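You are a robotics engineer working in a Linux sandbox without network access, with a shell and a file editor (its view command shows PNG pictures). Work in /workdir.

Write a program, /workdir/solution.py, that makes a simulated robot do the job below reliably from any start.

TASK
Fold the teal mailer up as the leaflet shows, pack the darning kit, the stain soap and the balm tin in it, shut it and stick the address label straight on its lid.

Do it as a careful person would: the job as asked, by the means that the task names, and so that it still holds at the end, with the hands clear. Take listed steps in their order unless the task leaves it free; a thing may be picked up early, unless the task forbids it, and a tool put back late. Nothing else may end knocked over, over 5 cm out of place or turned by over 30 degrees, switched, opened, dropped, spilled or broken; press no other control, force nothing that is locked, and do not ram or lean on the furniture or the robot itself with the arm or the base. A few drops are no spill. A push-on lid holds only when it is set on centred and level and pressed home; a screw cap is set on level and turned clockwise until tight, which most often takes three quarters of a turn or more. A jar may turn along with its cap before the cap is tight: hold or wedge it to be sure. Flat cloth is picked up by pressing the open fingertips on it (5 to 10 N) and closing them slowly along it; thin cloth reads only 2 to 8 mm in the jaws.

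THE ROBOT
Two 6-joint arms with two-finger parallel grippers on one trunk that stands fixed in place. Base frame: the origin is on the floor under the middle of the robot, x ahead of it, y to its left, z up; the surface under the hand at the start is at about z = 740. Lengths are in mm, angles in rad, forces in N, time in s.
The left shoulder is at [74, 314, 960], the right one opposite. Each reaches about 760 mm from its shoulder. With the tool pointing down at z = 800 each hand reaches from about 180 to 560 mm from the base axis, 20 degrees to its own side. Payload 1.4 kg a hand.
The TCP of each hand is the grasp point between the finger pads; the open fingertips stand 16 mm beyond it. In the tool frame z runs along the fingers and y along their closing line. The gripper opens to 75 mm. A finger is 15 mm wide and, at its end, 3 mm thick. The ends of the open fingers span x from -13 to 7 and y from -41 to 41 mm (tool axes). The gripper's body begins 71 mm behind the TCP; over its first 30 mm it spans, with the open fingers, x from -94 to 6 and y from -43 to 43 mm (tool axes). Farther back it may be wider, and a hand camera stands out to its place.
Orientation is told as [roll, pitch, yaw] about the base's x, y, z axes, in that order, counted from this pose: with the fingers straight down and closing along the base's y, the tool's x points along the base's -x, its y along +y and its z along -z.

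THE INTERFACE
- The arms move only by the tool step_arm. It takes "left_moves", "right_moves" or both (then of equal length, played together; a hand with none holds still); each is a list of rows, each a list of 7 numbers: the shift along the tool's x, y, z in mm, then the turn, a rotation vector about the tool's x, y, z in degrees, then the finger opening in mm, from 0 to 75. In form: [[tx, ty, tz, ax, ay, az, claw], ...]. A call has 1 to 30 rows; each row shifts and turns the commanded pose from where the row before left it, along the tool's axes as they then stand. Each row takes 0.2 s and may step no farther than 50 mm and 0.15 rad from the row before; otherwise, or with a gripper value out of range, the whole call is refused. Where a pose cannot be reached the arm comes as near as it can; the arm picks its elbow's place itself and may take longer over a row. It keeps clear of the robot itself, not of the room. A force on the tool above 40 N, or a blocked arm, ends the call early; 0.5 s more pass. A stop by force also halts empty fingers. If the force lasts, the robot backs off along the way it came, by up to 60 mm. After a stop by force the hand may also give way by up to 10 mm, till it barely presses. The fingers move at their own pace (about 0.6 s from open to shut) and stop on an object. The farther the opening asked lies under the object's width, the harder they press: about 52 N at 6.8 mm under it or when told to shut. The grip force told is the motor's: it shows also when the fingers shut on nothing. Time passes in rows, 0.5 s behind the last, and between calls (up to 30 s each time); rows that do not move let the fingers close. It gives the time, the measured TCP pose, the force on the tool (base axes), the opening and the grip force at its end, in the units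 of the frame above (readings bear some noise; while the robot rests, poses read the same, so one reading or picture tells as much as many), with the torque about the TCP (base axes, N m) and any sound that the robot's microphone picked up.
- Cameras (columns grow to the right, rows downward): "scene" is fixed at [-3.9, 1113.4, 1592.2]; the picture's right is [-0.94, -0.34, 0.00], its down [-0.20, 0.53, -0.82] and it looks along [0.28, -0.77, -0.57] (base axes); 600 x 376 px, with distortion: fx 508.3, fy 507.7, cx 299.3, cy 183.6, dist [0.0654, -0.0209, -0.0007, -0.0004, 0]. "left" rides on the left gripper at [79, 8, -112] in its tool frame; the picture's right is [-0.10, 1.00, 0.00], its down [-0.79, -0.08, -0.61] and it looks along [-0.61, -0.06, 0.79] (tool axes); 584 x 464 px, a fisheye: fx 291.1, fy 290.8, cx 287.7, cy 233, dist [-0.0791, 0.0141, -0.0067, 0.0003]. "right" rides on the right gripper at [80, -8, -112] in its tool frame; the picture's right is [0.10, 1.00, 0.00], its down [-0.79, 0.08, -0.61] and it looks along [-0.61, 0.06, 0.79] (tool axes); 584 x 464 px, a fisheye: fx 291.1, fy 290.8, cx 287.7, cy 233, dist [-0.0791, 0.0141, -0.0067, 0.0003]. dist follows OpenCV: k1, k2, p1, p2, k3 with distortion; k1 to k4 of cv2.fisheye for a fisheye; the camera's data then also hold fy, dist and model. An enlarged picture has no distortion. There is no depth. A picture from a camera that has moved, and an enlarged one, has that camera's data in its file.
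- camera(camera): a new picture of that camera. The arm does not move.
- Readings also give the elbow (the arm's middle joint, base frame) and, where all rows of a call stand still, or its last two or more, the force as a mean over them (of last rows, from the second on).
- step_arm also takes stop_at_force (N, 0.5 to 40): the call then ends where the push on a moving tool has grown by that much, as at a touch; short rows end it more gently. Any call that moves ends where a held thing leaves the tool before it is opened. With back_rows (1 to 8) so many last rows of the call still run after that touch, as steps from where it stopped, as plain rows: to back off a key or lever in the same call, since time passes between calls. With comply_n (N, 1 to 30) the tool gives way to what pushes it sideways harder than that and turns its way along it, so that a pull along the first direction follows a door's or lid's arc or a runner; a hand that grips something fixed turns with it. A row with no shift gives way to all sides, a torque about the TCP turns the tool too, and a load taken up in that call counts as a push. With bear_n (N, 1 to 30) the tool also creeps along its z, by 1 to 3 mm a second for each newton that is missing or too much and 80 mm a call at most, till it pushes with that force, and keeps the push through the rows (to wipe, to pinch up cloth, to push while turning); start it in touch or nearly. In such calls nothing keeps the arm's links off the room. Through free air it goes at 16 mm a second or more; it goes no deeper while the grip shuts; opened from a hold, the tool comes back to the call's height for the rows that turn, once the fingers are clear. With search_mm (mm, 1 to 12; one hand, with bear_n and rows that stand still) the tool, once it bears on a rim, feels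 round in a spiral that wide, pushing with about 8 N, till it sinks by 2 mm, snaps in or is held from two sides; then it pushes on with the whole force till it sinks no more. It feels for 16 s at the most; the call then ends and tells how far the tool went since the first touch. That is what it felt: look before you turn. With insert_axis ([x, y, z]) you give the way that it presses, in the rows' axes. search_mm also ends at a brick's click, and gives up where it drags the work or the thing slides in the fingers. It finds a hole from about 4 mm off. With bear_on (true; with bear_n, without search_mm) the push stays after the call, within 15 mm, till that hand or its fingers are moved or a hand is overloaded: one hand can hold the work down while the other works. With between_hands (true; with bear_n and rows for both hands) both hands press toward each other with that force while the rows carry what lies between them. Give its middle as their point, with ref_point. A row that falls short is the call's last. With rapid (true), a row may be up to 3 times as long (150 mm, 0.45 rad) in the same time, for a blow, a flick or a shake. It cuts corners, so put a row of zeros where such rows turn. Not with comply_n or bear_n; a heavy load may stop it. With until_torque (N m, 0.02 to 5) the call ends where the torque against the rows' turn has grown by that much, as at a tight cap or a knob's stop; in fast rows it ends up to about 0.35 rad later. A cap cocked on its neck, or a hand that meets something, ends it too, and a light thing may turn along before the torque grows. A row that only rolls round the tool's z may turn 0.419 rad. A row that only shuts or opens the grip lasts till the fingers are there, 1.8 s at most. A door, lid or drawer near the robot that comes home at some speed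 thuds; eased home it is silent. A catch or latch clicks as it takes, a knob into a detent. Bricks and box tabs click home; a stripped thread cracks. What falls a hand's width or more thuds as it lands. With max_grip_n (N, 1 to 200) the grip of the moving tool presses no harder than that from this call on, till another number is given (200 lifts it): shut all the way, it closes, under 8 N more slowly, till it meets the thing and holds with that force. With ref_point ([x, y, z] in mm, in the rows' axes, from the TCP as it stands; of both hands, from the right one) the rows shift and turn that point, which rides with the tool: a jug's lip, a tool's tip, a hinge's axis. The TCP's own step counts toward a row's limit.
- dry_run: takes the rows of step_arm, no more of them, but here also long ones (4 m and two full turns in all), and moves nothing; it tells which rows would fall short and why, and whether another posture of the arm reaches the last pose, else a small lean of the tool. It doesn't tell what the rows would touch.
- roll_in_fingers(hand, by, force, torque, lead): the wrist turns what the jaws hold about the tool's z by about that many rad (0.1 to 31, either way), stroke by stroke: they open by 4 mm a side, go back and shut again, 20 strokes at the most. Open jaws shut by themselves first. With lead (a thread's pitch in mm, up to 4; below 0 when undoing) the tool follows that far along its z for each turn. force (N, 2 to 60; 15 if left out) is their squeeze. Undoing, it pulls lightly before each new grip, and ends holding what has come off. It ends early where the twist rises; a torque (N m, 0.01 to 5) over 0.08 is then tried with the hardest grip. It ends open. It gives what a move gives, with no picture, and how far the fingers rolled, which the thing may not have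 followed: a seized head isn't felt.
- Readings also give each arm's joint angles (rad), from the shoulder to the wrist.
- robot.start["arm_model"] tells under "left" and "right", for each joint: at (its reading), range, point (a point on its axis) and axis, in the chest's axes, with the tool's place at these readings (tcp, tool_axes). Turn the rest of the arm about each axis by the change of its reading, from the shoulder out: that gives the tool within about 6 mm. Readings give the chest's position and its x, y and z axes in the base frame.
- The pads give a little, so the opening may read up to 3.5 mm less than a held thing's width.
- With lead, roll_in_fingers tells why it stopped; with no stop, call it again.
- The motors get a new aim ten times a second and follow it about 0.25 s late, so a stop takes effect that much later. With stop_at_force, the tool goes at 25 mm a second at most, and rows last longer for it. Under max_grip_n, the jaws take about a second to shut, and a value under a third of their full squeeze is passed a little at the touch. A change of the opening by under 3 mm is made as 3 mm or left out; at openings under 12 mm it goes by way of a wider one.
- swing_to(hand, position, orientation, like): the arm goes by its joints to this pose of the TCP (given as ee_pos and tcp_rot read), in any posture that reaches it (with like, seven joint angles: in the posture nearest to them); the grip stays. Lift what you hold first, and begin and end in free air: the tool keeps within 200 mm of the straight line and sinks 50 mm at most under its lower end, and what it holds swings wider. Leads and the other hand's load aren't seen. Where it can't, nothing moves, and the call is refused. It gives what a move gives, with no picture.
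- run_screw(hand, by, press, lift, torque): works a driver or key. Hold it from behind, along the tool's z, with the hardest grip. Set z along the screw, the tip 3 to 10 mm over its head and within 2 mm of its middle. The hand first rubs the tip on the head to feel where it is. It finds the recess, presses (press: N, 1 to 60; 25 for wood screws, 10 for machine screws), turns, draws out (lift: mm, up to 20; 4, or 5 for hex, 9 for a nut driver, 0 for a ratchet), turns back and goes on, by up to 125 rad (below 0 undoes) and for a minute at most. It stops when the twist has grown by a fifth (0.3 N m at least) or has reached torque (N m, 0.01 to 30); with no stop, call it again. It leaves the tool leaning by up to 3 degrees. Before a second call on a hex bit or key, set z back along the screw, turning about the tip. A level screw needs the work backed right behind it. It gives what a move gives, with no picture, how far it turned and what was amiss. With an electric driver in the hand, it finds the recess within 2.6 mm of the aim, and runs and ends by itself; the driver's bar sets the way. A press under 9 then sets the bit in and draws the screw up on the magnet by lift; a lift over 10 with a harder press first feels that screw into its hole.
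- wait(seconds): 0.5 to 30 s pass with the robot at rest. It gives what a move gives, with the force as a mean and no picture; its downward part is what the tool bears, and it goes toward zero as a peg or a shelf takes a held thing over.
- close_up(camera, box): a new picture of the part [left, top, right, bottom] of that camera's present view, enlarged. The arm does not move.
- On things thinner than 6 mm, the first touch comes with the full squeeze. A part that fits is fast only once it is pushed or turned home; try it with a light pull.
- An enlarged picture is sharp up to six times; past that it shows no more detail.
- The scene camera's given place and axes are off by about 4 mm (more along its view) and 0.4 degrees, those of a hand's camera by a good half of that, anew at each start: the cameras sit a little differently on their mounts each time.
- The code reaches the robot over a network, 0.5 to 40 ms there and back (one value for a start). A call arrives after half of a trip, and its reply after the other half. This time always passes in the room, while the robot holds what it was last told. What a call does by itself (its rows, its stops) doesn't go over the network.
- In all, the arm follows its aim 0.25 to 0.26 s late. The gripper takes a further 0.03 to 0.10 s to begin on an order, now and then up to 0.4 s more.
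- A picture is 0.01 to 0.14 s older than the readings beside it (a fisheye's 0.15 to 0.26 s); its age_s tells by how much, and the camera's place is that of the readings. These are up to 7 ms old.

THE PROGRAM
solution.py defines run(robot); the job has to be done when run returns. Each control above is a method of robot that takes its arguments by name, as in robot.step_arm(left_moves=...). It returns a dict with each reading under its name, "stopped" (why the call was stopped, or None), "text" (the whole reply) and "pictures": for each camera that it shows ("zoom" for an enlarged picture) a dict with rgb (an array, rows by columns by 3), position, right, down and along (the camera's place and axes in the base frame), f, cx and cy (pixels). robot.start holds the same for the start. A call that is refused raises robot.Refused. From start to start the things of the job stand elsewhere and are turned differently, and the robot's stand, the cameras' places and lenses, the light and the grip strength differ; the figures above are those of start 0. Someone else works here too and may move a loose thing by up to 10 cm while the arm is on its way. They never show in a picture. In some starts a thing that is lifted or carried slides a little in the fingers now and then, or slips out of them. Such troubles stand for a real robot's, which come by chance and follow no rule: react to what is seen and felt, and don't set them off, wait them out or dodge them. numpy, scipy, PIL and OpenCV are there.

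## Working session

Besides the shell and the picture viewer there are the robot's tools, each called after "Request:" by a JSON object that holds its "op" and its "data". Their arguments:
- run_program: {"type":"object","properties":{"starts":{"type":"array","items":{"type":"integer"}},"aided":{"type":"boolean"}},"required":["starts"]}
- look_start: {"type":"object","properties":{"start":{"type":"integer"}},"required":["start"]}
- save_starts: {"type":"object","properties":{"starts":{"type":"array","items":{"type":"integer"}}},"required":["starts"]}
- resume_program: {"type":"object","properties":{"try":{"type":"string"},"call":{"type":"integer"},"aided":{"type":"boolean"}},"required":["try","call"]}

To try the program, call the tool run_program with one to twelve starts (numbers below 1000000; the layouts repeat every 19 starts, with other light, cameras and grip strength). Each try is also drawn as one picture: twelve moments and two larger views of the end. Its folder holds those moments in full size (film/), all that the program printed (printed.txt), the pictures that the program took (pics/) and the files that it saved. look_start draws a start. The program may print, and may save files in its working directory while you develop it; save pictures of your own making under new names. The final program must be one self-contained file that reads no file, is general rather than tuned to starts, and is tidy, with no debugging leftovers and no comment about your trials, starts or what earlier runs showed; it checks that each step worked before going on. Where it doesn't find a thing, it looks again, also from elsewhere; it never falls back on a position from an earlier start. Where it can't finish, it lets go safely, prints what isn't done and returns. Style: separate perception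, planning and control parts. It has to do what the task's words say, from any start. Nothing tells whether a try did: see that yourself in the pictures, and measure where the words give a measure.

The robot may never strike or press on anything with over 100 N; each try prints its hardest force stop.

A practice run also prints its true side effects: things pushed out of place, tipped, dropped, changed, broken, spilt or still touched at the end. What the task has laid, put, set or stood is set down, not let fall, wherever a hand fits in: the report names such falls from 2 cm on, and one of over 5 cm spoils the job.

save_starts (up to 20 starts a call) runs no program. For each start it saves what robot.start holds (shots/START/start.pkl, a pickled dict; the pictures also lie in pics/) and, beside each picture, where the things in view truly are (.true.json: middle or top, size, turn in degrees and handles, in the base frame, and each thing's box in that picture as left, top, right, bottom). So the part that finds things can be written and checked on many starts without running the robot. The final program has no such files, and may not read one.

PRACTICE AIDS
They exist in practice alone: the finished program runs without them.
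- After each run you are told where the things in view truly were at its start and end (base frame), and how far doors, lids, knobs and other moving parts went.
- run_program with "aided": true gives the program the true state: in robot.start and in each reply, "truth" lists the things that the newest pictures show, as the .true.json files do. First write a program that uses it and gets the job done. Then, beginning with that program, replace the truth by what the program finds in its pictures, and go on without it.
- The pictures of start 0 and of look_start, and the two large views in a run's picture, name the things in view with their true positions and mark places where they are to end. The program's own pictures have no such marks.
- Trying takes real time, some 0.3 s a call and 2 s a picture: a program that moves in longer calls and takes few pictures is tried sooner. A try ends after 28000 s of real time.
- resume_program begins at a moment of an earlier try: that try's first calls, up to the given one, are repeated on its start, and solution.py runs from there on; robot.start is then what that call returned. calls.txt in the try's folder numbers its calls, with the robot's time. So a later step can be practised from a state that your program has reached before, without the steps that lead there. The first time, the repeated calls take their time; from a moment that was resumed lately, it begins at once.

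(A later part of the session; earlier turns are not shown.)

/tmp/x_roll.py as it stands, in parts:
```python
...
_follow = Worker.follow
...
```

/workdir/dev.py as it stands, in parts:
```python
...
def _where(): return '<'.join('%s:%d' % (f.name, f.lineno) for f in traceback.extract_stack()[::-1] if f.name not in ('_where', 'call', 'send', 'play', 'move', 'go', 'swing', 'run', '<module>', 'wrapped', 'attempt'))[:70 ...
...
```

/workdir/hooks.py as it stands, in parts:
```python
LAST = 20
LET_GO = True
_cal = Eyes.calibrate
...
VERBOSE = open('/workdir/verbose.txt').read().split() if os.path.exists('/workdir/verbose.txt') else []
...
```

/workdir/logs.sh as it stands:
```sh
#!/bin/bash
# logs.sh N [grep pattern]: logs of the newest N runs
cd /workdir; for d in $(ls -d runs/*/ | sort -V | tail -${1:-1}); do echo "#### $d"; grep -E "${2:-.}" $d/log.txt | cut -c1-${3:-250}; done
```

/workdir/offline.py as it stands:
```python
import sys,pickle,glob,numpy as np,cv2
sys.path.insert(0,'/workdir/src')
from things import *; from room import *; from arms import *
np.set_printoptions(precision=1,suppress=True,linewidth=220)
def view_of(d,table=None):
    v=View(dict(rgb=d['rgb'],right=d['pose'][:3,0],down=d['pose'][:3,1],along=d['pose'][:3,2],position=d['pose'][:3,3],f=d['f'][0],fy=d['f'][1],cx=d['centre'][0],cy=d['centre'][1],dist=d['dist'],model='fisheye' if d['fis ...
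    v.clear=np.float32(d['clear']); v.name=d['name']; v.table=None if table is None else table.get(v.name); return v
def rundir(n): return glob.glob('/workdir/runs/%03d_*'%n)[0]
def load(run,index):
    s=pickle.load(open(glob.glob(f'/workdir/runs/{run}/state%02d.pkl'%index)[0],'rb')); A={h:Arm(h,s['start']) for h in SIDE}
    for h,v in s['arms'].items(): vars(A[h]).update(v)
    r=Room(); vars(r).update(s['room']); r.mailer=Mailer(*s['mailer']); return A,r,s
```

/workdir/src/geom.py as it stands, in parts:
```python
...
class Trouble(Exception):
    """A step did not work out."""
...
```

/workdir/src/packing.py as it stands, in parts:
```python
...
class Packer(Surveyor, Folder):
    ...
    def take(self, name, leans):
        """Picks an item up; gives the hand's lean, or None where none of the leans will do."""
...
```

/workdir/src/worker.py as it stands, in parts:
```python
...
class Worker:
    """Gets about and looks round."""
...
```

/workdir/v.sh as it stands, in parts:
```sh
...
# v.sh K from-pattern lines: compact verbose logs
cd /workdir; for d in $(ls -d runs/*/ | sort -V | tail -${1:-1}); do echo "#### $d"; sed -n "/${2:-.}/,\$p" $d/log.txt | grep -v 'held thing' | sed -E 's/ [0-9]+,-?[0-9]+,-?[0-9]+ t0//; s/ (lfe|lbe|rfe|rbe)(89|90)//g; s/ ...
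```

Request:
{"op": "run_program", "data": {"starts": [27,36,37,19,20,24], "aided": true}}

```text
start 27: the program ran to its end; ended at 588 s after 260 calls; force stops 0; side effects: none; picture: runs/126_start27/film.png
truly, at the start (base frame, mm): teal mailer middle [375.0, 11.0, 741.0], turned -107.0 degrees; darning kit middle [364.0, 318.0, 748.0], turned -55.0 degrees; teal mailer inside top [379.0, 10.0, 743.0], turned -107.0 degrees; stain soap middle [547.0, 312.0, 748.0], turned -142.0 degrees; balm tin middle [652.0, 316.0, 748.0], turned 17.0 degrees; address label middle [439.0, -367.0, 815.0], turned -68.0 degrees; label feeder middle [474.0, -353.0, 777.0], turned -68.0 degrees; teal mailer right inner wall middle [313.0, -192.0, 741.0], turned to 0.0 degrees (shut 90.0, open 0.0); teal mailer right wall top middle [324.0, -157.0, 741.0], turned to 0.0 degrees (shut 90.0, open 0.0); teal mailer right back ear middle [429.0, -141.0, 741.0], turned to 0.0 degrees (shut 90.0, open 0.0); teal mailer right outer wall middle [334.0, -121.0, 741.0], turned to 0.0 degrees (shut 90.0, open 0.0); teal mailer right lid wing middle [527.0, -159.0, 741.0], turned to 0.0 degrees (shut 90.0, open 0.0); teal mailer right front ear middle [245.0, -84.0, 741.0], turned to -0.0 degrees (shut 90.0, open 0.0)
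truly, at the end (base frame, mm): teal mailer middle [400.0, 84.0, 741.0], turned -85.0 degrees; darning kit middle [466.0, 433.0, 748.0], turned 18.0 degrees; teal mailer inside top [404.0, 85.0, 743.0], turned -85.0 degrees; stain soap middle [547.0, 312.0, 748.0], turned -142.0 degrees; balm tin middle [411.0, 530.0, 748.0], turned 53.0 degrees; address label middle [439.0, -367.0, 815.0], turned -68.0 degrees; teal mailer left lid wing middle [456.0, 207.0, 873.0], turned to -7.7 degrees (shut 90.0, open 0.0); label feeder middle [474.0, -353.0, 777.0], turned -68.0 degrees; teal mailer left wall top middle [391.0, 184.0, 809.0], turned to 92.8 degrees (shut 90.0, open 0.0); teal mailer left front ear middle [355.0, 180.0, 775.0], turned to 89.6 degrees (shut 90.0, open 0.0); teal mailer left outer wall middle [390.0, 187.0, 776.0], turned to 89.6 degrees (shut 90.0, open 0.0); teal mailer left inner wall middle [391.0, 180.0, 776.0], turned to 86.6 degrees (shut 90.0, open 0.0); teal mailer tuck flap middle [464.0, 90.0, 965.0], turned to 0.0 degrees (shut 90.0, open 0.0); teal mailer right inner wall middle [419.0, -116.0, 769.0], turned to -0.1 degrees (shut 90.0, open 0.0); teal mailer lid middle [464.0, 90.0, 872.0], turned to -0.0 degrees (shut 90.0, open 0.0); teal mailer front wall middle [336.0, 78.0, 775.0], turned to 89.2 degrees (shut 90.0, open 0.0)
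truly, parts that move: teal mailer right inner wall turns from 90 (shut) to 0 (open) degrees: 0 at the start, -0.3 to 13.2 on the way, -0.1 at the end; teal mailer right wall top turns from 90 (shut) to 0 (open) degrees: 0 at the start, 0 to 42.7 on the way, 42.2 at the end; teal mailer right back ear turns from 90 (shut) to 0 (open) degrees: 0 at the start, -76.9 to 1.3 on the way, 1 at the end; teal mailer right outer wall turns from 90 (shut) to 0 (open) degrees: 0 at the start, -1 to 2.6 on the way, 0 at the end; teal mailer right lid wing turns from 90 (shut) to 0 (open) degrees: 0 at the start, 0 to 0 on the way, -0 at the end; teal mailer right front ear turns from 90 (shut) to 0 (open) degrees: -0 at the start, -0 to 151.6 on the way, 90.1 at the end; teal mailer front wall turns from 90 (shut) to 0 (open) degrees: 0 at the start, 0 to 90.2 on the way, 89.2 at the end; teal mailer back wall turns from 90 (shut) to 0 (open) degrees: -0 at the start, -0 to 161.8 on the way, 89.9 at the end

start 36: the program ran to its end; ended at 177 s after 102 calls; force stops 0; side effects: none; picture: runs/126_start36/film.png
truly, at the start (base frame, mm): teal mailer middle [261.0, 33.0, 741.0], turned -65.0 degrees; darning kit middle [353.0, 478.0, 748.0], turned -140.0 degrees; teal mailer inside top [265.0, 34.0, 743.0], turned -65.0 degrees; stain soap middle [351.0, 321.0, 748.0], turned 84.0 degrees; balm tin middle [426.0, 351.0, 748.0], turned -6.0 degrees; address label middle [428.0, -316.0, 815.0], turned -58.0 degrees; teal mailer left back ear middle [293.0, 190.0, 741.0], turned to 0.0 degrees (shut 90.0, open 0.0); teal mailer front wall middle [173.0, -9.0, 741.0], turned to 0.0 degrees (shut 90.0, open 0.0); teal mailer right outer wall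 middle [321.0, -91.0, 741.0], turned to 0.0 degrees (shut 90.0, open 0.0); teal mailer left lid wing middle [387.0, 223.0, 741.0], turned to 0.0 degrees (shut 90.0, open 0.0); teal mailer back wall middle [350.0, 75.0, 741.0], turned to -0.0 degrees (shut 90.0, open 0.0); teal mailer left inner wall middle [170.0, 224.0, 741.0], turned to 0.0 degrees (shut 90.0, open 0.0); teal mailer left wall top middle [186.0, 191.0, 741.0], turned to 0.0 degrees (shut 90.0, open 0.0); teal mailer right front ear middle [230.0, -125.0, 741.0], turned to -0.0 degrees (shut 90.0, open 0.0); teal mailer right back ear middle [404.0, -42.0, 741.0], turned to 0.0 degrees (shut 90.0, open 0.0); teal mailer right wall top middle [337.0, -125.0, 741.0], turned to 0.0 degrees (shut 90.0, open 0.0)
truly, at the end (base frame, mm): teal mailer middle [259.0, 26.0, 742.0], turned -65.0 degrees; darning kit middle [353.0, 478.0, 748.0], turned -140.0 degrees; teal mailer inside top [262.0, 28.0, 743.0], turned -65.0 degrees; stain soap middle [503.0, 438.0, 748.0], turned 18.0 degrees; balm tin middle [353.0, 616.0, 748.0], turned 36.0 degrees; address label middle [428.0, -316.0, 815.0], turned -58.0 degrees; label feeder middle [460.0, -295.0, 777.0], turned -58.0 degrees; teal mailer left lid wing middle [385.0, 216.0, 742.0], turned to -0.0 degrees (shut 90.0, open 0.0); teal mailer left inner wall middle [168.0, 218.0, 742.0], turned to 0.0 degrees (shut 90.0, open 0.0); teal mailer left back ear middle [291.0, 184.0, 742.0], turned to 0.0 degrees (shut 90.0, open 0.0); teal mailer left wall top middle [184.0, 184.0, 742.0], turned to 0.0 degrees (shut 90.0, open 0.0); teal mailer right inner wall middle [350.0, -165.0, 743.0], turned to 0.7 degrees (shut 90.0, open 0.0); teal mailer left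 outer wall middle [200.0, 151.0, 742.0], turned to 0.0 degrees (shut 90.0, open 0.0); teal mailer right front ear middle [227.0, -131.0, 742.0], turned to 1.3 degrees (shut 90.0, open 0.0); teal mailer right wall top middle [334.0, -131.0, 742.0], turned to 0.9 degrees (shut 90.0, open 0.0); teal mailer right outer wall middle [318.0, -98.0, 742.0], turned to 0.4 degrees (shut 90.0, open 0.0)
truly, parts that move: teal mailer left back ear turns from 90 (shut) to 0 (open) degrees: 0 at the start, 0 to 0 on the way, 0 at the end; teal mailer front wall turns from 90 (shut) to 0 (open) degrees: 0 at the start, 0 to 0.2 on the way, 0.2 at the end; teal mailer right outer wall turns from 90 (shut) to 0 (open) degrees: 0 at the start, 0 to 2.3 on the way, 0.4 at the end; teal mailer left lid wing turns from 90 (shut) to 0 (open) degrees: 0 at the start, 0 to 10.2 on the way, -0 at the end; teal mailer back wall turns from 90 (shut) to 0 (open) degrees: -0 at the start, -0 to 6.1 on the way, 0 at the end; teal mailer left inner wall turns from 90 (shut) to 0 (open) degrees: 0 at the start, 0 to 0 on the way, 0 at the end; teal mailer left wall top turns from 90 (shut) to 0 (open) degrees: 0 at the start, 0 to 0 on the way, 0 at the end; teal mailer right front ear turns from 90 (shut) to 0 (open) degrees: -0 at the start, -0 to 1.7 on the way, 1.3 at the end

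start 37: the program ran to its end; ended at 236 s after 125 calls; force stops 0; side effects: none; picture: runs/126_start37/film.png
truly, at the start (base frame, mm): teal mailer middle [269.0, 0.0, 741.0], turned -105.0 degrees; darning kit middle [356.0, 402.0, 748.0], turned 150.0 degrees; teal mailer inside top [273.0, -1.0, 743.0], turned -105.0 degrees; stain soap middle [291.0, 297.0, 748.0], turned 157.0 degrees; balm tin middle [416.0, 283.0, 748.0], turned 138.0 degrees; address label middle [296.0, -418.0, 815.0], turned -76.0 degrees; teal mailer left inner wall middle [324.0, 205.0, 741.0], turned to 0.0 degrees (shut 90.0, open 0.0); teal mailer left wall top middle [315.0, 169.0, 741.0], turned to 0.0 degrees (shut 90.0, open 0.0); teal mailer left outer wall middle [305.0, 133.0, 741.0], turned to 0.0 degrees (shut 90.0, open 0.0); teal mailer back wall middle [364.0, -25.0, 741.0], turned to -0.0 degrees (shut 90.0, open 0.0); teal mailer front wall middle [175.0, 26.0, 741.0], turned to 0.0 degrees (shut 90.0, open 0.0); teal mailer right outer wall middle [233.0, -132.0, 741.0], turned to 0.0 degrees (shut 90.0, open 0.0); teal mailer left front ear middle [209.0, 150.0, 741.0], turned to -0.0 degrees (shut 90.0, open 0.0); teal mailer right back ear middle [328.0, -149.0, 741.0], turned to 0.0 degrees (shut 90.0, open 0.0); teal mailer left back ear middle [396.0, 99.0, 741.0], turned to 0.0 degrees (shut 90.0, open 0.0); teal mailer right front ear middle [142.0, -98.0, 741.0], turned to -0.0 degrees (shut 90.0, open 0.0)
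truly, at the end (base frame, mm): teal mailer middle [222.0, 64.0, 742.0], turned -93.0 degrees; darning kit middle [413.0, 323.0, 748.0], turned 149.0 degrees; teal mailer inside top [226.0, 64.0, 743.0], turned -93.0 degrees; stain soap middle [420.0, 537.0, 748.0], turned -147.0 degrees; balm tin middle [465.0, 431.0, 748.0], turned 157.0 degrees; address label middle [296.0, -418.0, 815.0], turned -76.0 degrees; label feeder middle [333.0, -409.0, 777.0], turned -76.0 degrees; teal mailer left inner wall middle [232.0, 276.0, 742.0], turned to 0.1 degrees (shut 90.0, open 0.0); teal mailer left wall top middle [230.0, 239.0, 742.0], turned to 0.2 degrees (shut 90.0, open 0.0); teal mailer left lid wing middle [393.0, 174.0, 825.0], turned to 6.7 degrees (shut 90.0, open 0.0); teal mailer left back ear middle [318.0, 189.0, 762.0], turned to 0.0 degrees (shut 90.0, open 0.0); teal mailer left outer wall middle [228.0, 202.0, 742.0], turned to 0.3 degrees (shut 90.0, open 0.0); teal mailer left front ear middle [131.0, 197.0, 742.0], turned to 0.0 degrees (shut 90.0, open 0.0); teal mailer right inner wall middle [213.0, -147.0, 742.0], turned to 0.6 degrees (shut 90.0, open 0.0); teal mailer right wall top middle [215.0, -110.0, 742.0], turned to 0.7 degrees (shut 90.0, open 0.0); teal mailer lid middle [389.0, 57.0, 822.0], turned to 0.1 degrees (shut 90.0, open 0.0)
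truly, parts that move: teal mailer left inner wall turns from 90 (shut) to 0 (open) degrees: 0 at the start, 0 to 0.1 on the way, 0.1 at the end; teal mailer left wall top turns from 90 (shut) to 0 (open) degrees: 0 at the start, 0 to 0.2 on the way, 0.2 at the end; teal mailer left outer wall turns from 90 (shut) to 0 (open) degrees: 0 at the start, -0.5 to 0.3 on the way, 0.3 at the end; teal mailer back wall turns from 90 (shut) to 0 (open) degrees: -0 at the start, -0 to 81.1 on the way, 50.2 at the end; teal mailer front wall turns from 90 (shut) to 0 (open) degrees: 0 at the start, 0 to 0 on the way, 0 at the end; teal mailer right outer wall turns from 90 (shut) to 0 (open) degrees: 0 at the start, 0 to 2.6 on the way, 0.4 at the end; teal mailer left front ear turns from 90 (shut) to 0 (open) degrees: -0 at the start, -0 to -0 on the way, 0 at the end; teal mailer right back ear turns from 90 (shut) to 0 (open) degrees: 0 at the start, 0 to 1.3 on the way, 1.3 at the end

start 19: the program ran to its end; ended at 894 s after 406 calls; force stops 0; side effects: none; picture: runs/126_start19/film.png
truly, at the start (base frame, mm): teal mailer middle [302.0, 48.0, 741.0], turned -87.0 degrees; darning kit middle [521.0, 262.0, 748.0], turned 8.0 degrees; teal mailer inside top [306.0, 48.0, 743.0], turned -87.0 degrees; stain soap middle [571.0, 349.0, 748.0], turned -33.0 degrees; balm tin middle [439.0, 378.0, 748.0], turned -126.0 degrees; address label middle [393.0, -392.0, 815.0], turned -81.0 degrees; teal mailer right outer wall middle [308.0, -89.0, 741.0], turned to 0.0 degrees (shut 90.0, open 0.0); teal mailer right front ear middle [211.0, -85.0, 741.0], turned to -0.0 degrees (shut 90.0, open 0.0); teal mailer front wall middle [204.0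, 43.0, 741.0], turned to 0.0 degrees (shut 90.0, open 0.0); teal mailer right wall top middle [310.0, -127.0, 741.0], turned to 0.0 degrees (shut 90.0, open 0.0); teal mailer left inner wall middle [292.0, 259.0, 741.0], turned to 0.0 degrees (shut 90.0, open 0.0); teal mailer left wall top middle [293.0, 223.0, 741.0], turned to 0.0 degrees (shut 90.0, open 0.0); teal mailer left outer wall middle [295.0, 185.0, 741.0], turned to 0.0 degrees (shut 90.0, open 0.0); teal mailer right back ear middle [404.0, -76.0, 741.0], turned to 0.0 degrees (shut 90.0, open 0.0); teal mailer back wall middle [400.0, 53.0, 741.0], turned to -0.0 degrees (shut 90.0, open 0.0); teal mailer right inner wall middle [311.0, -163.0, 741.0], turned to 0.0 degrees (shut 90.0, open 0.0)
truly, at the end (base frame, mm): teal mailer middle [395.0, 24.0, 741.0], turned -92.0 degrees; darning kit middle [396.0, 74.0, 751.0], turned -3.0 degrees; teal mailer inside top [399.0, 24.0, 743.0], turned -92.0 degrees; stain soap middle [393.0, -27.0, 751.0], turned 1.0 degrees; balm tin middle [399.0, 20.0, 751.0], turned 173.0 degrees; address label middle [394.0, 21.0, 809.0], turned -92.0 degrees; label feeder middle [430.0, -386.0, 777.0], turned -81.0 degrees; teal mailer left wall top middle [399.0, 125.0, 810.0], turned to 89.7 degrees (shut 90.0, open 0.0); teal mailer left front ear middle [364.0, 126.0, 775.0], turned to 89.6 degrees (shut 90.0, open 0.0); teal mailer left outer wall middle [399.0, 128.0, 776.0], turned to 89.6 degrees (shut 90.0, open 0.0); teal mailer left inner wall middle [399.0, 121.0, 776.0], turned to 89.7 degrees (shut 90.0, open 0.0); teal mailer left lid wing middle [399.0, 111.0, 782.0], turned to 102.5 degrees (shut 90.0, open 0.0); teal mailer left back ear middle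 [434.0, 123.0, 774.0], turned to 89.6 degrees (shut 90.0, open 0.0); teal mailer right wall top middle [391.0, -76.0, 809.0], turned to 92.0 degrees (shut 90.0, open 0.0); teal mailer right front ear middle [356.0, -74.0, 775.0], turned to 89.6 degrees (shut 90.0, open 0.0); teal mailer right outer wall middle [391.0, -79.0, 776.0], turned to 89.6 degrees (shut 90.0, open 0.0)
truly, parts that move: teal mailer right outer wall turns from 90 (shut) to 0 (open) degrees: 0 at the start, -0.8 to 90.4 on the way, 89.6 at the end; teal mailer right front ear turns from 90 (shut) to 0 (open) degrees: -0 at the start, -0 to 152.7 on the way, 89.6 at the end; teal mailer front wall turns from 90 (shut) to 0 (open) degrees: 0 at the start, 0 to 89.6 on the way, 89.4 at the end; teal mailer right wall top turns from 90 (shut) to 0 (open) degrees: 0 at the start, 0 to 97.8 on the way, 92 at the end; teal mailer left inner wall turns from 90 (shut) to 0 (open) degrees: 0 at the start, 0 to 110.3 on the way, 89.7 at the end; teal mailer left wall top turns from 90 (shut) to 0 (open) degrees: 0 at the start, 0 to 97.6 on the way, 89.7 at the end; teal mailer left outer wall turns from 90 (shut) to 0 (open) degrees: 0 at the start, -0.2 to 90.4 on the way, 89.6 at the end; teal mailer right back ear turns from 90 (shut) to 0 (open) degrees: 0 at the start, -77.1 to 167.7 on the way, 89.6 at the end

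start 20: the program ran to its end; ended at 882 s after 392 calls; force stops 0; side effects: none; picture: runs/126_start20/film.png
truly, at the start (base frame, mm): teal mailer middle [378.0, 95.0, 741.0], turned -81.0 degrees; darning kit middle [455.0, 364.0, 748.0], turned -66.0 degrees; teal mailer inside top [382.0, 96.0, 743.0], turned -81.0 degrees; stain soap middle [536.0, 467.0, 748.0], turned 139.0 degrees; balm tin middle [682.0, 312.0, 748.0], turned -135.0 degrees; address label middle [549.0, -341.0, 815.0], turned -128.0 degrees; teal mailer right front ear middle [303.0, -47.0, 741.0], turned to -0.0 degrees (shut 90.0, open 0.0); teal mailer left inner wall middle [345.0, 305.0, 741.0], turned to 0.0 degrees (shut 90.0, open 0.0); teal mailer left wall top middle [351.0, 268.0, 741.0], turned to 0.0 degrees (shut 90.0, open 0.0); teal mailer left outer wall middle [357.0, 231.0, 741.0], turned to 0.0 degrees (shut 90.0, open 0.0); teal mailer left back ear middle [454.0, 238.0, 741.0], turned to 0.0 degrees (shut 90.0, open 0.0); teal mailer right outer wall middle [400.0, -40.0, 741.0], turned to 0.0 degrees (shut 90.0, open 0.0); teal mailer right wall top middle [405.0, -77.0, 741.0], turned to 0.0 degrees (shut 90.0, open 0.0); teal mailer front wall middle [282.0, 80.0, 741.0], turned to 0.0 degrees (shut 90.0, open 0.0); teal mailer left front ear middle [263.0, 208.0, 741.0], turned to -0.0 degrees (shut 90.0, open 0.0); teal mailer right inner wall middle [411.0, -114.0, 741.0], turned to 0.0 degrees (shut 90.0, open 0.0)
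truly, at the end (base frame, mm): teal mailer middle [392.0, 14.0, 741.0], turned -93.0 degrees; darning kit middle [396.0, 61.0, 751.0], turned -4.0 degrees; stain soap middle [392.0, -36.0, 751.0], turned 178.0 degrees; balm tin middle [400.0, 10.0, 751.0], turned 150.0 degrees; address label middle [393.0, 14.0, 809.0], turned -93.0 degrees; teal mailer left wall top middle [398.0, 114.0, 809.0], turned to 92.2 degrees (shut 90.0, open 0.0); teal mailer left front ear middle [363.0, 117.0, 775.0], turned to 89.6 degrees (shut 90.0, open 0.0); teal mailer left outer wall middle [399.0, 118.0, 776.0], turned to 89.6 degrees (shut 90.0, open 0.0); teal mailer left inner wall middle [398.0, 111.0, 776.0], turned to 87.2 degrees (shut 90.0, open 0.0); label feeder middle [579.0, -364.0, 777.0], turned -128.0 degrees; teal mailer left lid wing middle [398.0, 101.0, 782.0], turned to 102.5 degrees (shut 90.0, open 0.0); teal mailer right wall top middle [386.0, -86.0, 810.0], turned to 89.7 degrees (shut 90.0, open 0.0); teal mailer left back ear middle [433.0, 112.0, 774.0], turned to 89.6 degrees (shut 90.0, open 0.0); teal mailer right front ear middle [351.0, -83.0, 775.0], turned to 89.6 degrees (shut 90.0, open 0.0); teal mailer right outer wall middle [386.0, -89.0, 776.0], turned to 89.6 degrees (shut 90.0, open 0.0); teal mailer right inner wall middle [387.0, -82.0, 776.0], turned to 89.7 degrees (shut 90.0, open 0.0)
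truly, parts that move: teal mailer right front ear turns from 90 (shut) to 0 (open) degrees: -0 at the start, -0 to 152.6 on the way, 89.6 at the end; teal mailer left inner wall turns from 90 (shut) to 0 (open) degrees: 0 at the start, 0 to 109.3 on the way, 87.2 at the end; teal mailer left wall top turns from 90 (shut) to 0 (open) degrees: 0 at the start, 0 to 97.8 on the way, 92.2 at the end; teal mailer left outer wall turns from 90 (shut) to 0 (open) degrees: 0 at the start, -0.1 to 90.3 on the way, 89.6 at the end; teal mailer left back ear turns from 90 (shut) to 0 (open) degrees: 0 at the start, -76.4 to 153.9 on the way, 89.6 at the end; teal mailer right outer wall turns from 90 (shut) to 0 (open) degrees: 0 at the start, -0.1 to 90.4 on the way, 89.6 at the end; teal mailer right wall top turns from 90 (shut) to 0 (open) degrees: 0 at the start, 0 to 97.8 on the way, 89.7 at the end; teal mailer front wall turns from 90 (shut) to 0 (open) degrees: 0 at the start, 0 to 89.5 on the way, 89.4 at the end

start 24: the program ran to its end; ended at 860 s after 392 calls; force stops 1, the hardest at 40 N; side effects: none; picture: runs/126_start24/film.png
truly, at the start (base frame, mm): teal mailer middle [240.0, -27.0, 741.0], turned -94.0 degrees; darning kit middle [262.0, 427.0, 748.0], turned 163.0 degrees; teal mailer inside top [244.0, -27.0, 743.0], turned -94.0 degrees; stain soap middle [458.0, 244.0, 748.0], turned 19.0 degrees; balm tin middle [577.0, 145.0, 748.0], turned -99.0 degrees; address label middle [425.0, -346.0, 815.0], turned -104.0 degrees; teal mailer back wall middle [338.0, -34.0, 741.0], turned to -0.0 degrees (shut 90.0, open 0.0); teal mailer right back ear middle [326.0, -162.0, 741.0], turned to 0.0 degrees (shut 90.0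, open 0.0); teal mailer left inner wall middle [256.0, 184.0, 741.0], turned to 0.0 degrees (shut 90.0, open 0.0); teal mailer left back ear middle [346.0, 94.0, 741.0], turned to 0.0 degrees (shut 90.0, open 0.0); teal mailer left wall top middle [253.0, 148.0, 741.0], turned to 0.0 degrees (shut 90.0, open 0.0); teal mailer lid middle [434.0, -42.0, 741.0], turned to -0.0 degrees (shut 90.0, open 0.0); teal mailer left outer wall middle [250.0, 110.0, 741.0], turned to 0.0 degrees (shut 90.0, open 0.0); teal mailer right outer wall middle [229.0, -164.0, 741.0], turned to 0.0 degrees (shut 90.0, open 0.0); teal mailer right lid wing middle [426.0, -159.0, 741.0], turned to 0.0 degrees (shut 90.0, open 0.0); teal mailer left lid wing middle [444.0, 75.0, 741.0], turned to 0.0 degrees (shut 90.0, open 0.0)
truly, at the end (base frame, mm): teal mailer middle [395.0, 45.0, 741.0], turned -91.0 degrees; address label middle [396.0, 43.0, 809.0], turned -91.0 degrees; label feeder middle [462.0, -356.0, 777.0], turned -104.0 degrees; teal mailer left wall top middle [397.0, 145.0, 809.0], turned to 92.6 degrees (shut 90.0, open 0.0); teal mailer left front ear middle [361.0, 145.0, 775.0], turned to 89.6 degrees (shut 90.0, open 0.0); teal mailer left outer wall middle [397.0, 148.0, 776.0], turned to 89.6 degrees (shut 90.0, open 0.0); teal mailer left inner wall middle [397.0, 141.0, 776.0], turned to 86.8 degrees (shut 90.0, open 0.0); teal mailer left lid wing middle [397.0, 131.0, 782.0], turned to 102.4 degrees (shut 90.0, open 0.0); teal mailer right wall top middle [393.0, -56.0, 809.0], turned to 92.0 degrees (shut 90.0, open 0.0); teal mailer right front ear middle [357.0, -55.0, 775.0], turned to 89.6 degrees (shut 90.0, open 0.0); teal mailer right outer wall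 middle [393.0, -59.0, 776.0], turned to 89.6 degrees (shut 90.0, open 0.0); teal mailer right inner wall middle [393.0, -52.0, 776.0], turned to 87.4 degrees (shut 90.0, open 0.0); teal mailer front wall middle [330.0, 46.0, 775.0], turned to 89.3 degrees (shut 90.0, open 0.0); teal mailer tuck flap middle [333.0, 46.0, 774.0], turned to 88.5 degrees (shut 90.0, open 0.0); teal mailer lid middle [395.0, 45.0, 807.0], turned to 91.1 degrees (shut 90.0, open 0.0); teal mailer right lid wing middle [394.0, -42.0, 782.0], turned to 103.1 degrees (shut 90.0, open 0.0)
truly, parts that move: teal mailer back wall turns from 90 (shut) to 0 (open) degrees: -0 at the start, -0 to 162.1 on the way, 91 at the end; teal mailer right back ear turns from 90 (shut) to 0 (open) degrees: 0 at the start, -78 to 169.3 on the way, 89.6 at the end; teal mailer left inner wall turns from 90 (shut) to 0 (open) degrees: 0 at the start, 0 to 108.1 on the way, 86.8 at the end; teal mailer left back ear turns from 90 (shut) to 0 (open) degrees: 0 at the start, -78 to 159.6 on the way, 89.6 at the end; teal mailer left wall top turns from 90 (shut) to 0 (open) degrees: 0 at the start, 0 to 97.8 on the way, 92.6 at the end; teal mailer lid turns from 90 (shut) to 0 (open) degrees: -0 at the start, -8.7 to 91.1 on the way, 91.1 at the end; teal mailer left outer wall turns from 90 (shut) to 0 (open) degrees: 0 at the start, -0.3 to 90.4 on the way, 89.6 at the end; teal mailer right outer wall turns from 90 (shut) to 0 (open) degrees: 0 at the start, -2 to 90.4 on the way, 89.6 at the end
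```

```bash
cd /workdir; ./logs.sh 6 'FAIL|STOP|heard|label c|== END' 230 | grep -v "held thing" | sed -E 's/<_run_code.*//'
```

```text
#### runs/126_start19/
    heard: click, click _move:43<lock_wall:2286
    heard: click, click _move:43<lock_wall:2286
== 19 stick_label call 371 t=822 TRUE 393,31,-2 t0 F89 B91 L91 T88 lfe90 lbe90 lw102 lo90 lt90 li90
  label c382 onlid misfit 0.7 (array([ 4.1, -0.5,  0.1]), array([ 0.9, -0.9, -0.4])) eye [-22.  70. 270.] true in box [ -1.  -1. 134.] 1.0 46
== 20 smooth_label call 390 t=864 TRUE 393,30,-2 t0 F89 B91 L91 T88 lbe90 lw102 lo90 lt90 li90 rw103
  label c405 onlid misfit 0.3 (array([-1.8, -2.9, -0.3]), array([0. , 0. , 0.2])) eye [-84.  12. 232.] true in box [-1. -3. 70.] 0.0 2
== END call 406 t=894 cpu 40 TRUE 393,30,-2 t0 lfe90 lbe90 lw102 lo90 lt90 li90 rfe90 ro90 rt92
#### runs/126_start20/
    heard: click, click _move:43<lock_wall:2286
    heard: click, click _move:43<lock_wall:2290
== 19 stick_label call 357 t=807 TRUE 390,19,-4 t0 F89 B91 L91 T88 lfe90 lbe90 lw102 lo90 lt92 li87
  label c368 onlid misfit 0.5 (array([ 4.2, -2. , -0.1]), array([ 0.4, -1.6, -1.7])) eye [-46.  69. 327.] true in box [  0.  -1. 134.] 0.0 46
== 20 smooth_label call 376 t=852 TRUE 389,18,-3 t0 F89 B91 L91 T89 lbe90 lw102 lo90 lt92 li87 rt90
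  label c391 onlid misfit 0.3 (array([-0.1, -0.9,  0.1]), array([ 0. ,  0. , -0.2])) eye [-81.  11. 230.] true in box [ 1.  0. 70.] 0.0 2
== END call 392 t=882 cpu 34 TRUE 389,18,-3 t0 lfe90 lbe90 lw102 lo90 lt92 li87 rfe90 ro90 rt90
#### runs/126_start24/
    heard: click, click _move:43<lock_wall:2286
    heard: click, click _move:43<lock_wall:2284
== 19 stick_label call 362 t=805 TRUE 395,34,-3 t0 F89 B91 L91 T88 lfe90 lbe90 lw102 lo90 lt93 li87
  label c373 onlid misfit 0.5 (array([ 6.2,  0.2, -0. ]), array([ 0.6, -1.4,  0.1])) eye [-47.  69. 339.] true in box [  3.   0. 130.] 1.0 46
== 20 smooth_label call 381 t=847 TRUE 395,34,-2 t0 F89 B91 L91 T88 lbe90 lw102 lo90 lt93 li87 rt92
   STOP call 383 stopped in row 6 (left hand): the force on the tool passed i [3.4, -2.9, 0.8] [0.2, -0.5, 0.4] 0.1 0.1 [] _move:43<smooth_label:2679
FAIL Stopped('the left hand was stopped on its way') [('smooth_label', 2679), ('go', 1865), ('_move', 43), ('move', 1862)] call 384 TRUE 395,36,-2 t0 F89 B91 L91 T89 lw102 lt93 rbe90 rw103 rt92 ri87
#### runs/126_start27/
    heard: click, click _move:43<lock_wall:2286
FAIL Trouble('the right wall does not close') [('roll_wall', 2273)] call 251 TRUE 401,80,5 t2 F89 lfe90 lbe90 lo90 lt94 li86 rfe90 rt43
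#### runs/126_start36/
FAIL Trouble('the left hand cannot reach [364. 180. 827.]') [('grip_lid', 2130), ('follow', 1940), ('go', 1865), ('_move', 43), ('move', 1861), ('rows_through', 1777)] call 93 TRUE 256,31,27 t0 B6 L2 lw10
#### runs/126_start37/
   STOP call 21  [1.6, -1.4, 0.5] [0.3, -1.1, 1.0] 39.4 0.0 ["left hand out of reach, approached as far as the arm can: row 14 (row 14: the arm would meet the robot's body; short by 1.0 mm and 0.07 rad)"] travel:1926<calibrate:204
FAIL Trouble('the left hand cannot reach [423.  93. 866.]') [('crease_back_wall', 2150), ('go', 1865), ('_move', 43), ('move', 1861), ('rows_through', 1777)] call 117 TRUE 277,40,-19 t0 B81 L10 lw4
```

```bash
cd /workdir; for s in 36 37; do grep -v -E "^  item" runs/126_start$s/log.txt | sed -E 's/<_run_code.*//' | cut -c1-200; done; sed -n '/== 10/,$p' runs/126_start27/log.txt | sed -E 's/<_run_code.*//' | cut -c1-220; grep places runs/126_start27/log.txt
```

```text
== 0 survey call 0 t=0 TRUE 261,33,25 t0 
calib 21 worst [0.8 0.9 1.4] gauge [-3.2  4.7  0.5] 1
far 118 label [-2.5  3.  -0.5] -0 | [-2.2  2.7  0. ] -1 | [ 5.1 -3.   0. ] 11 | [-1.7 -3.   0. ] 1
== 1 make_room call 53 t=83 TRUE 256,36,26 t0 
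  places scoop 256,36,26 upright 389,45,11 back 410,57,-13 front 400,46,34 left 390,41,-10 right 405,155,11 pack 400,100,-10 tuck 428,88,-10 shut 402,0,0
== 2 drag_blank call 75 t=134 TRUE 256,36,26 t0 
  fit1 c77 v1 sup 0.95 n173 err [-1.9  0.8  0.2] -0  15<inspect:1997<drag_blank:2090<_run
== 3 grip_lid call 76 t=137 TRUE 256,36,26 t0 
  fit2 c80 v1 sup 0.92 n127 err [ 1.7  0.9 -0.4] 0  15<approach:2008<scoop:2109<grip_lid
   weak c89 v1 sup 0.92 [1.3 0.9 0.3]
  fit3 c91 v2 sup 0.95 n288 err [-0.7  1.5  1. ] -0 B-2~1/0 L2~1/-0 lw5~2/4 15<inspect:1997<grip_lid:2127<_run_c
FAIL Trouble('the left hand cannot reach [364. 180. 827.]') [('grip_lid', 2130), ('follow', 1940), ('go', 1865), ('_move', 43), ('move', 1861), ('rows_through', 1777)] call 93 TRUE 256,31,27 t0 B6 L2 
== 0 survey call 0 t=0 TRUE 269,0,-15 t0 
   STOP call 21  [1.6, -1.4, 0.5] [0.3, -1.1, 1.0] 39.4 0.0 ["left hand out of reach, approached as far as the arm can: row 14 (row 14: the arm would meet the robot's body; short by 1.0 mm and 0.07 ra
calib 20 worst [0.9 0.9 1. ] gauge [1.7 1.2 0.5] -0
far 120 label [ 1.2  1.2 -0.5] 1 | [ 1.1 -0.1  0. ] 1 | [-3.   1.4  0. ] 40 | [2.6 0.7 0. ] 1
== 1 make_room call 55 t=98 TRUE 271,1,-15 t0 
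   STOP call 71 stopped in row 6 (left hand): the held thing left the tool;  [1.1, 0.2, 0.6] [-0.4, 0.1, -0.3] 0.1 38.9 [] _move:43<take:2358<park:2413<make_room:2428
  places scoop 280,61,-13 upright 415,5,14 back 425,5,-20 front 400,10,33 left 400,10,-6 right 405,65,10 pack 400,100,-10 tuck 428,88,-10 shut 403,-0,-1
== 2 drag_blank call 86 t=164 TRUE 271,1,-15 t0 
  fit1 c88 v1 sup 0.95 n264 err [0.9 0.1 0.5] -0  15<inspect:1997<drag_blank:2090<_run
  fit2 c91 v1 sup 0.93 n136 err [ 0.4  1.4 -1.1] -0  15<approach:2008<drag_blank:2098<_ru
  fit3 c97 v1 sup 0.94 n185 err [-1.1 -0.2 -1.1] 0  15<inspect:1997<drag_blank:2090<_run
== 3 grip_lid call 96 t=185 TRUE 278,51,-16 t0 
  fit4 c100 v1 sup 0.92 n120 err [-4.9 -4.7  0.5] -1  15<approach:2008<scoop:2109<grip_lid
   weak c109 v1 sup 0.95 [0.7 1.4 0.3]
  fit5 c111 v2 sup 0.95 n295 err [ 2.1 -0.2 -0.8] 1 B1~2/0 L-1~2/-0 lw5~2/4 15<inspect:1997<grip_lid:2127<_run_c
== 4 crease_back_wall call 117 t=227 TRUE 277,40,-19 t0 B81 L10 lw4
FAIL Trouble('the left hand cannot reach [423.  93. 866.]') [('crease_back_wall', 2150), ('go', 1865), ('_move', 43), ('move', 1861), ('rows_through', 1777)] call 117 TRUE 277,40,-19 t0 B81 L10 lw4
== 10 change_hands call 195 t=424 TRUE 393,4,-7 t0 F90 lfe90 lbe90 lw-8 lo90 lt93 li86
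  fit14 c197 v1 sup 0.95 n227 err [0.1 0.8 0.2] -0 B89~2/90 L-1~4/-0 15<inspect:1997<hold_wall:2301<chang
  fit15 c199 v1 sup 0.85 n212 err [1.4 3.2 0.5] -0  15<approach:2008<hold_wall:2302<chan
  pinch left 8.7 True
== 11 fold_ears('right',) call 205 t=442 TRUE 400,76,5 t2 F90 B90 lfe90 lbe90 lw-8 lo90 lt93 li87
  fit16 c207 v1 sup 0.95 n235 err [-0.5  1.  -2.8] 1 F86~1/90 B90~2/90 L2~3/? rbe-41~2/? 15<inspect:1997<inspect_held:2215<in
  fit17 c214 v1 sup 0.86 n218 err [ 3.4  2.6 -3.4] 1 F87~1/90 B89~2/90 L3~2/? rfe82~25/? 15<inspect:1997<inspect_held:2215<in
  edge right front ear 107 None
  fit18 c221 v1 sup 0.90 n247 err [ 1.8 -0.3  0.4] -0 F93~1/90 B88~1/? L3~2/? rbe82~25/? 15<inspect:1997<inspect_held:2215<in
  edge right back ear None None
  fit19 c228 v1 sup 0.92 n254 err [ 4.5 -1.6 -0.3] -1 F91~1/90 B89~1/? L2~2/? rbe82~25/? 15<inspect:1997<inspect_held:2215<in
  edge right back ear None None
  fit20 c235 v1 sup 0.92 n250 err [ 3.9 -1.5 -0.3] -1 F91~1/90 B89~1/? L3~2/? rbe82~25/? 15<inspect:1997<inspect_held:2215<in
  edge right back ear None None
== 12 raise_flap('right',) call 234 t=534 TRUE 400,82,4 t1 F90 lfe90 lbe90 lw-8 lo90 lt93 li87
   weak c244 v1 sup 0.66 [0.4 1.8 0.3]
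   weak c244 v1 sup 0.68 [0.4 1.8 0.3]
   weak c246 v2 sup 0.71 [0.4 0.6 0.2]
   weak c248 v3 sup 0.72 [0.4 0.5 0.1]
  fit21 c248 v3 sup 0.72 n412 err [-0.2  8.1 -4.4] 0 F92~0/90 B86~1/90 L7~1/? ro22~2/? rt1~4/? ri1~4/-0 15<inspect:1997<inspect_held:2215<in
== 13 roll_wall('right',) call 247 t=561 TRUE 400,80,5 t2 F90 B90 lfe90 lbe90 lw-8 lo90 lt94 li87
FAIL Trouble('the right wall does not close') [('roll_wall', 2273)] call 251 TRUE 401,80,5 t2 F89 lfe90 lbe90 lo90 lt94 li86 rfe90 rt43
  places scoop 309,6,7 upright 415,5,14 back 425,5,-20 front 399,14,32 left 400,10,-6 right 399,88,5 pack 400,100,-10 tuck 428,88,-10 shut 402,0,0
```

View /workdir/runs/126_start27/film.png

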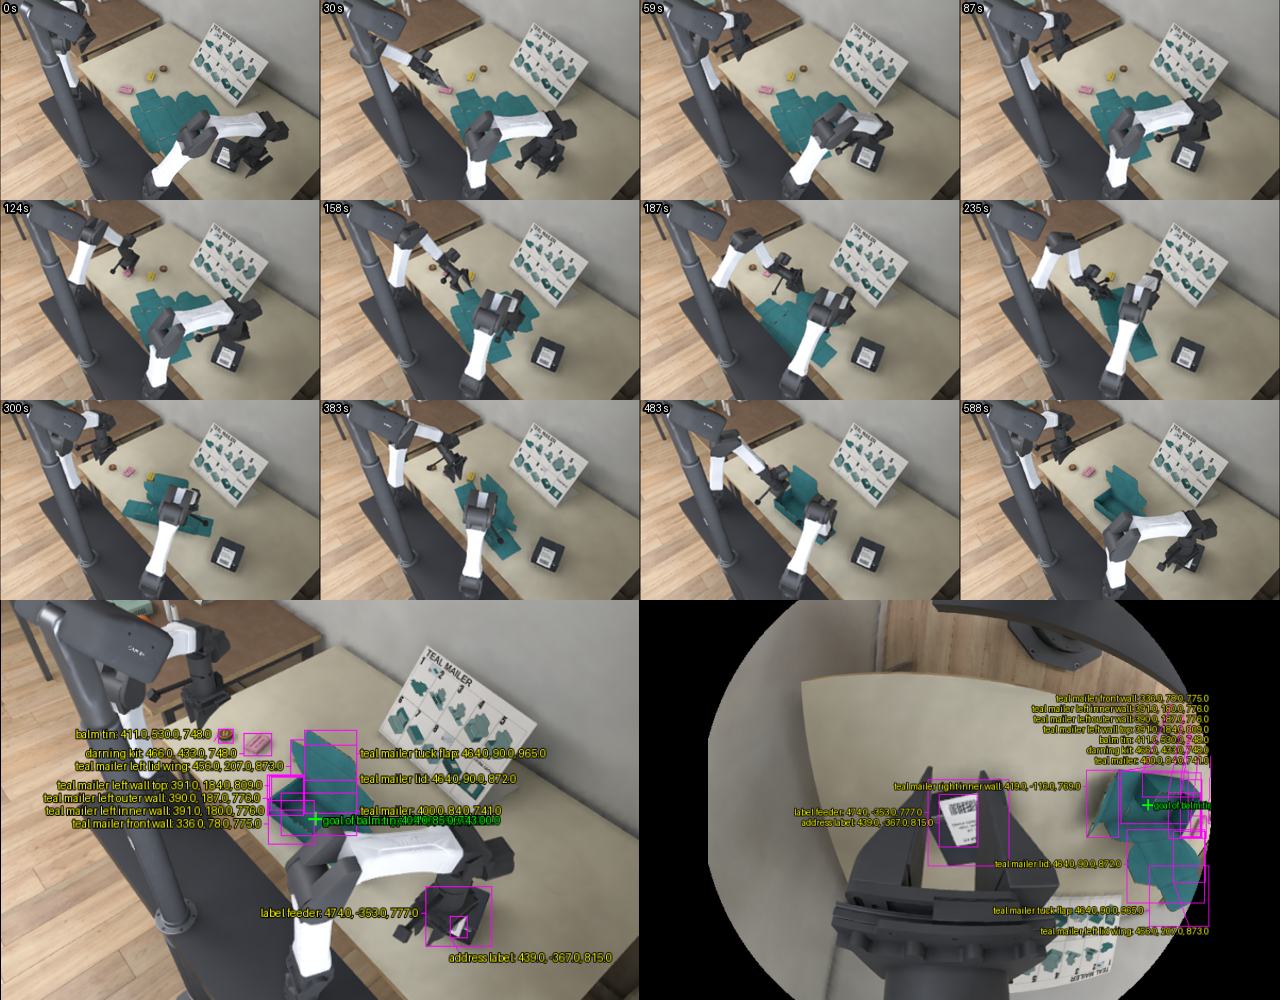

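```bash
cd /workdir; cat /tmp/x_roll.py; cat src/mailer.py; grep -n "def fold_by_edge" -A32 src/*.py | cut -d- -f3- ; cat lk.py
```

```text
_reach = Worker.reach
def reach(s, hand, ways, **o):
    if 'roll_wall' not in _where(): return _reach(s, hand, ways, **o)
    s.travel(hand, s.at(hand, ways[0]).T, ways[0].opening)
    s.follow(hand, ways[1:5], speed=70)
    for w in ways[5:]: s.follow(hand, w, speed=o.get('speed', 70))
Worker.reach = reach
_follow = Worker.follow
def follow(s, hand, ways, **o):
    if not isinstance(ways, list) or len(ways) != 10 or 'fold_ears' not in _where(): return _follow(s, hand, ways, **o)
    VERBOSE.append('fold_ears')
    for i in (0, 4, 6): _follow(s, hand, ways[i:{0: 4, 4: 6, 6: 10}[i]], **{k: v for k, v in o.items() if k != 'rest' or i == 6})
    VERBOSE.pop()
Worker.follow = follow
import numpy as np
from geom import *

CARD = 3.0


def both_halves(half):
    return half + [(x, -y) for x, y in half[::-1]]


def cut_pattern():
    """The blank's panels: name -> (parent, point on the crease, its axis, outline).

    The mailer's frame lies under the middle of its base, x toward the lid and y to the left.
    """
    ear = [(65.5, 100), (66, 155), (70, 159), (113, 159), (127, 133), (129, 100)]
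    wing = [(134, 92), (138, 107), (150, 123), (170, 139.5), (186, 149.5), (227, 150), (248, 92)]
    panels = {
        'base': (None, (0, 0), EY, both_halves([(-64, 103), (64, 103)])),
        'front': ('base', (-64, 0), EY, both_halves([(-121, 0.1), (-124, 7), (-131, 10), (-131, 100), (-64, 100)])),
        'back': ('base', (64, 0), -EY, both_halves([(64, 100), (132.5, 100)])),
        'lid': ('back', (132.5, 0), -EY, both_halves([(132.5, 92), (255, 92)])),
        'tuck': ('lid', (255, 0), -EY, both_halves([(255, 87), (296, 87), (310, 81), (316, 67)])),
    }
    for side, s in SIDE.items():
        for name, parent, y, outline in (
                ('front ear', 'front', 100, [(-x, y) for x, y in ear]),
                ('back ear', 'back', 100, ear),
                ('wing', 'lid', 92, wing),
                ('outer', 'base', 103, [(-64, 103), (-64, 171), (64, 171), (64, 103)]),
                ('top', side + ' outer', 171, [(-62, 171), (-62, 178), (62, 178), (62, 171)]),
                ('inner', side + ' top', 178, [(-60, 178), (-58, 242.6), (58, 242.6), (60, 178)])):
            panels[f'{side} {name}'] = (parent, (0, s * y), s * EX, [(x, s * y) for x, y in outline])
    return {name: (parent, vec(*point, CARD / 2), axis, np.array([(*p, CARD / 2) for p in outline], float))
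            for name, (parent, point, axis, outline) in panels.items()}


PANELS = cut_pattern()


def panel_pose(name, folds):
    """Where the folds (degrees, by panel) take a panel of the flat blank."""
    parent, point, axis, _ = PANELS[name]
    if parent is None:
        return np.eye(4)
    return panel_pose(parent, folds) @ hinge(point, axis, folds.get(name, 0.0))


class Mailer:
    """The mailer's pose and the angles of its folds."""

    def __init__(self, T, folds=None):
        self.T, self.folds = T, {name: 0.0 for name in PANELS} | (folds or {})

    def changed(self, T=None, folds=None):
        return Mailer(self.T if T is None else T, self.folds | (folds or {}))

    def poses(self):
        poses = {None: self.T}
        for name, (parent, point, axis, _) in PANELS.items():
            poses[name] = poses[parent] @ hinge(point, axis, self.folds[name])
        return np.array([poses[name] for name in PANELS])

    def blocks(self):
        """Each panel as a thin block: (pose of its middle, half sizes)."""
        blocks = []
        for T, (_, _, _, outline) in zip(self.poses(), PANELS.values()):
            low, high = outline.min(0), outline.max(0)
            blocks.append((T @ pose((low + high) / 2), (high - low + (0, 0, CARD)) / 2))
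        return blocks
src/outline.py:156:def fold_by_edge(view, mailer, name, angles, corners=slice(2, 6)):
    """A fold's angle, from where the panel's brown cut edge stands out against the teal; None where it does not."""
    outline = PANELS[name][3][corners]
    edge = np.vstack([np.linspace(a, b, 14) for a, b in zip(outline, outline[1:])])[4:-4]
    redness = view.red / (view.rgb[..., 1] + 12.0)

    def contrast(angle):
        T = mailer.T @ panel_pose(name, mailer.folds | {name: angle})
        before, on, behind = (sample(redness, view.project(apply(T, edge + d * EZ))) for d in (-6, 0, 6))
        return np.clip(on - np.maximum(before, behind), -0.1, 0.25).mean()

    best = max(angles, key=contrast)
    return best if contrast(best) > 0.02 else None
import sys; sys.path.insert(0,'/workdir')
from offline import *
import cv2
def undump(d):
    v=View.__new__(View); v.name=d['name']; v.rgb=d['rgb']; v.height,v.width=v.rgb.shape[:2]; v.pose=d['pose']; v.f=d['f']; v.centre=d['centre']; v.dist=d['dist']; v.fisheye=d['fisheye']; v.clear=np.float32(d['clear']); v.table=d.get('table')
    v.red,g,b=cv2.split(v.rgb.astype(np.float32)); v.teal=np.minimum(1-(v.red+4)/((g+b)/2+4),2*(g+4)/(b+4)-1.25); return v
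def draw(v,m,k=2):
    im=cv2.resize(v.rgb,None,fx=k,fy=k); o=Silhouette(v,m.poses()); hit,miss=o.verdict()
    for p,h,x in zip(o.uv,hit,miss): cv2.circle(im,tuple(np.int32((p+.5)*k)),2,(0,255,0) if h else (255,0,0) if x else (255,255,0),-1)
    c=np.int32(o.uv.mean(0)*k); x0,y0=np.clip(c-260,0,None); return cv2.resize(im[y0:y0+520,x0:x0+520],(520,520))
if __name__=='__main__':
    rows=[]
    for f in sys.argv[1:]:
        d=pickle.load(open(f,'rb')); V=[undump(x) for x in d['views']]; fit=Mailer(*d['fit']); tr=fit.changed(d['truth'][0],d['truth'][1])
        rows.append(np.hstack([draw(V[-1],fit),draw(V[-1],tr)]))
    cv2.imwrite('/workdir/v/a.png',np.vstack(rows)[...,::-1])
```

```bash
cd /workdir; python3 lk.py runs/126_start27/look221.pkl runs/126_start27/look235.pkl; cp /tmp/x_roll.py /tmp/x.py; cat >> /tmp/x.py <<'E'
def follow(s, hand, ways, **o):
    if not isinstance(ways, list) or len(ways) != 10 or 'fold_ears' not in _where(): return _follow(s, hand, ways, **o)
    VERBOSE.append('fold_ears')
    for i in range(10):
        _follow(s, hand, ways[i:i+1], **{k: v for k, v in o.items() if k != 'rest' or i == 9})
        if i in (1, 3, 5): s.eyes.take(hand)
    VERBOSE.pop()
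    raise Trouble('stop')
Worker.follow = follow
E
sed -i 's/^LET_GO = True/LET_GO = False/' hooks.py
```

```text
(no output)
```

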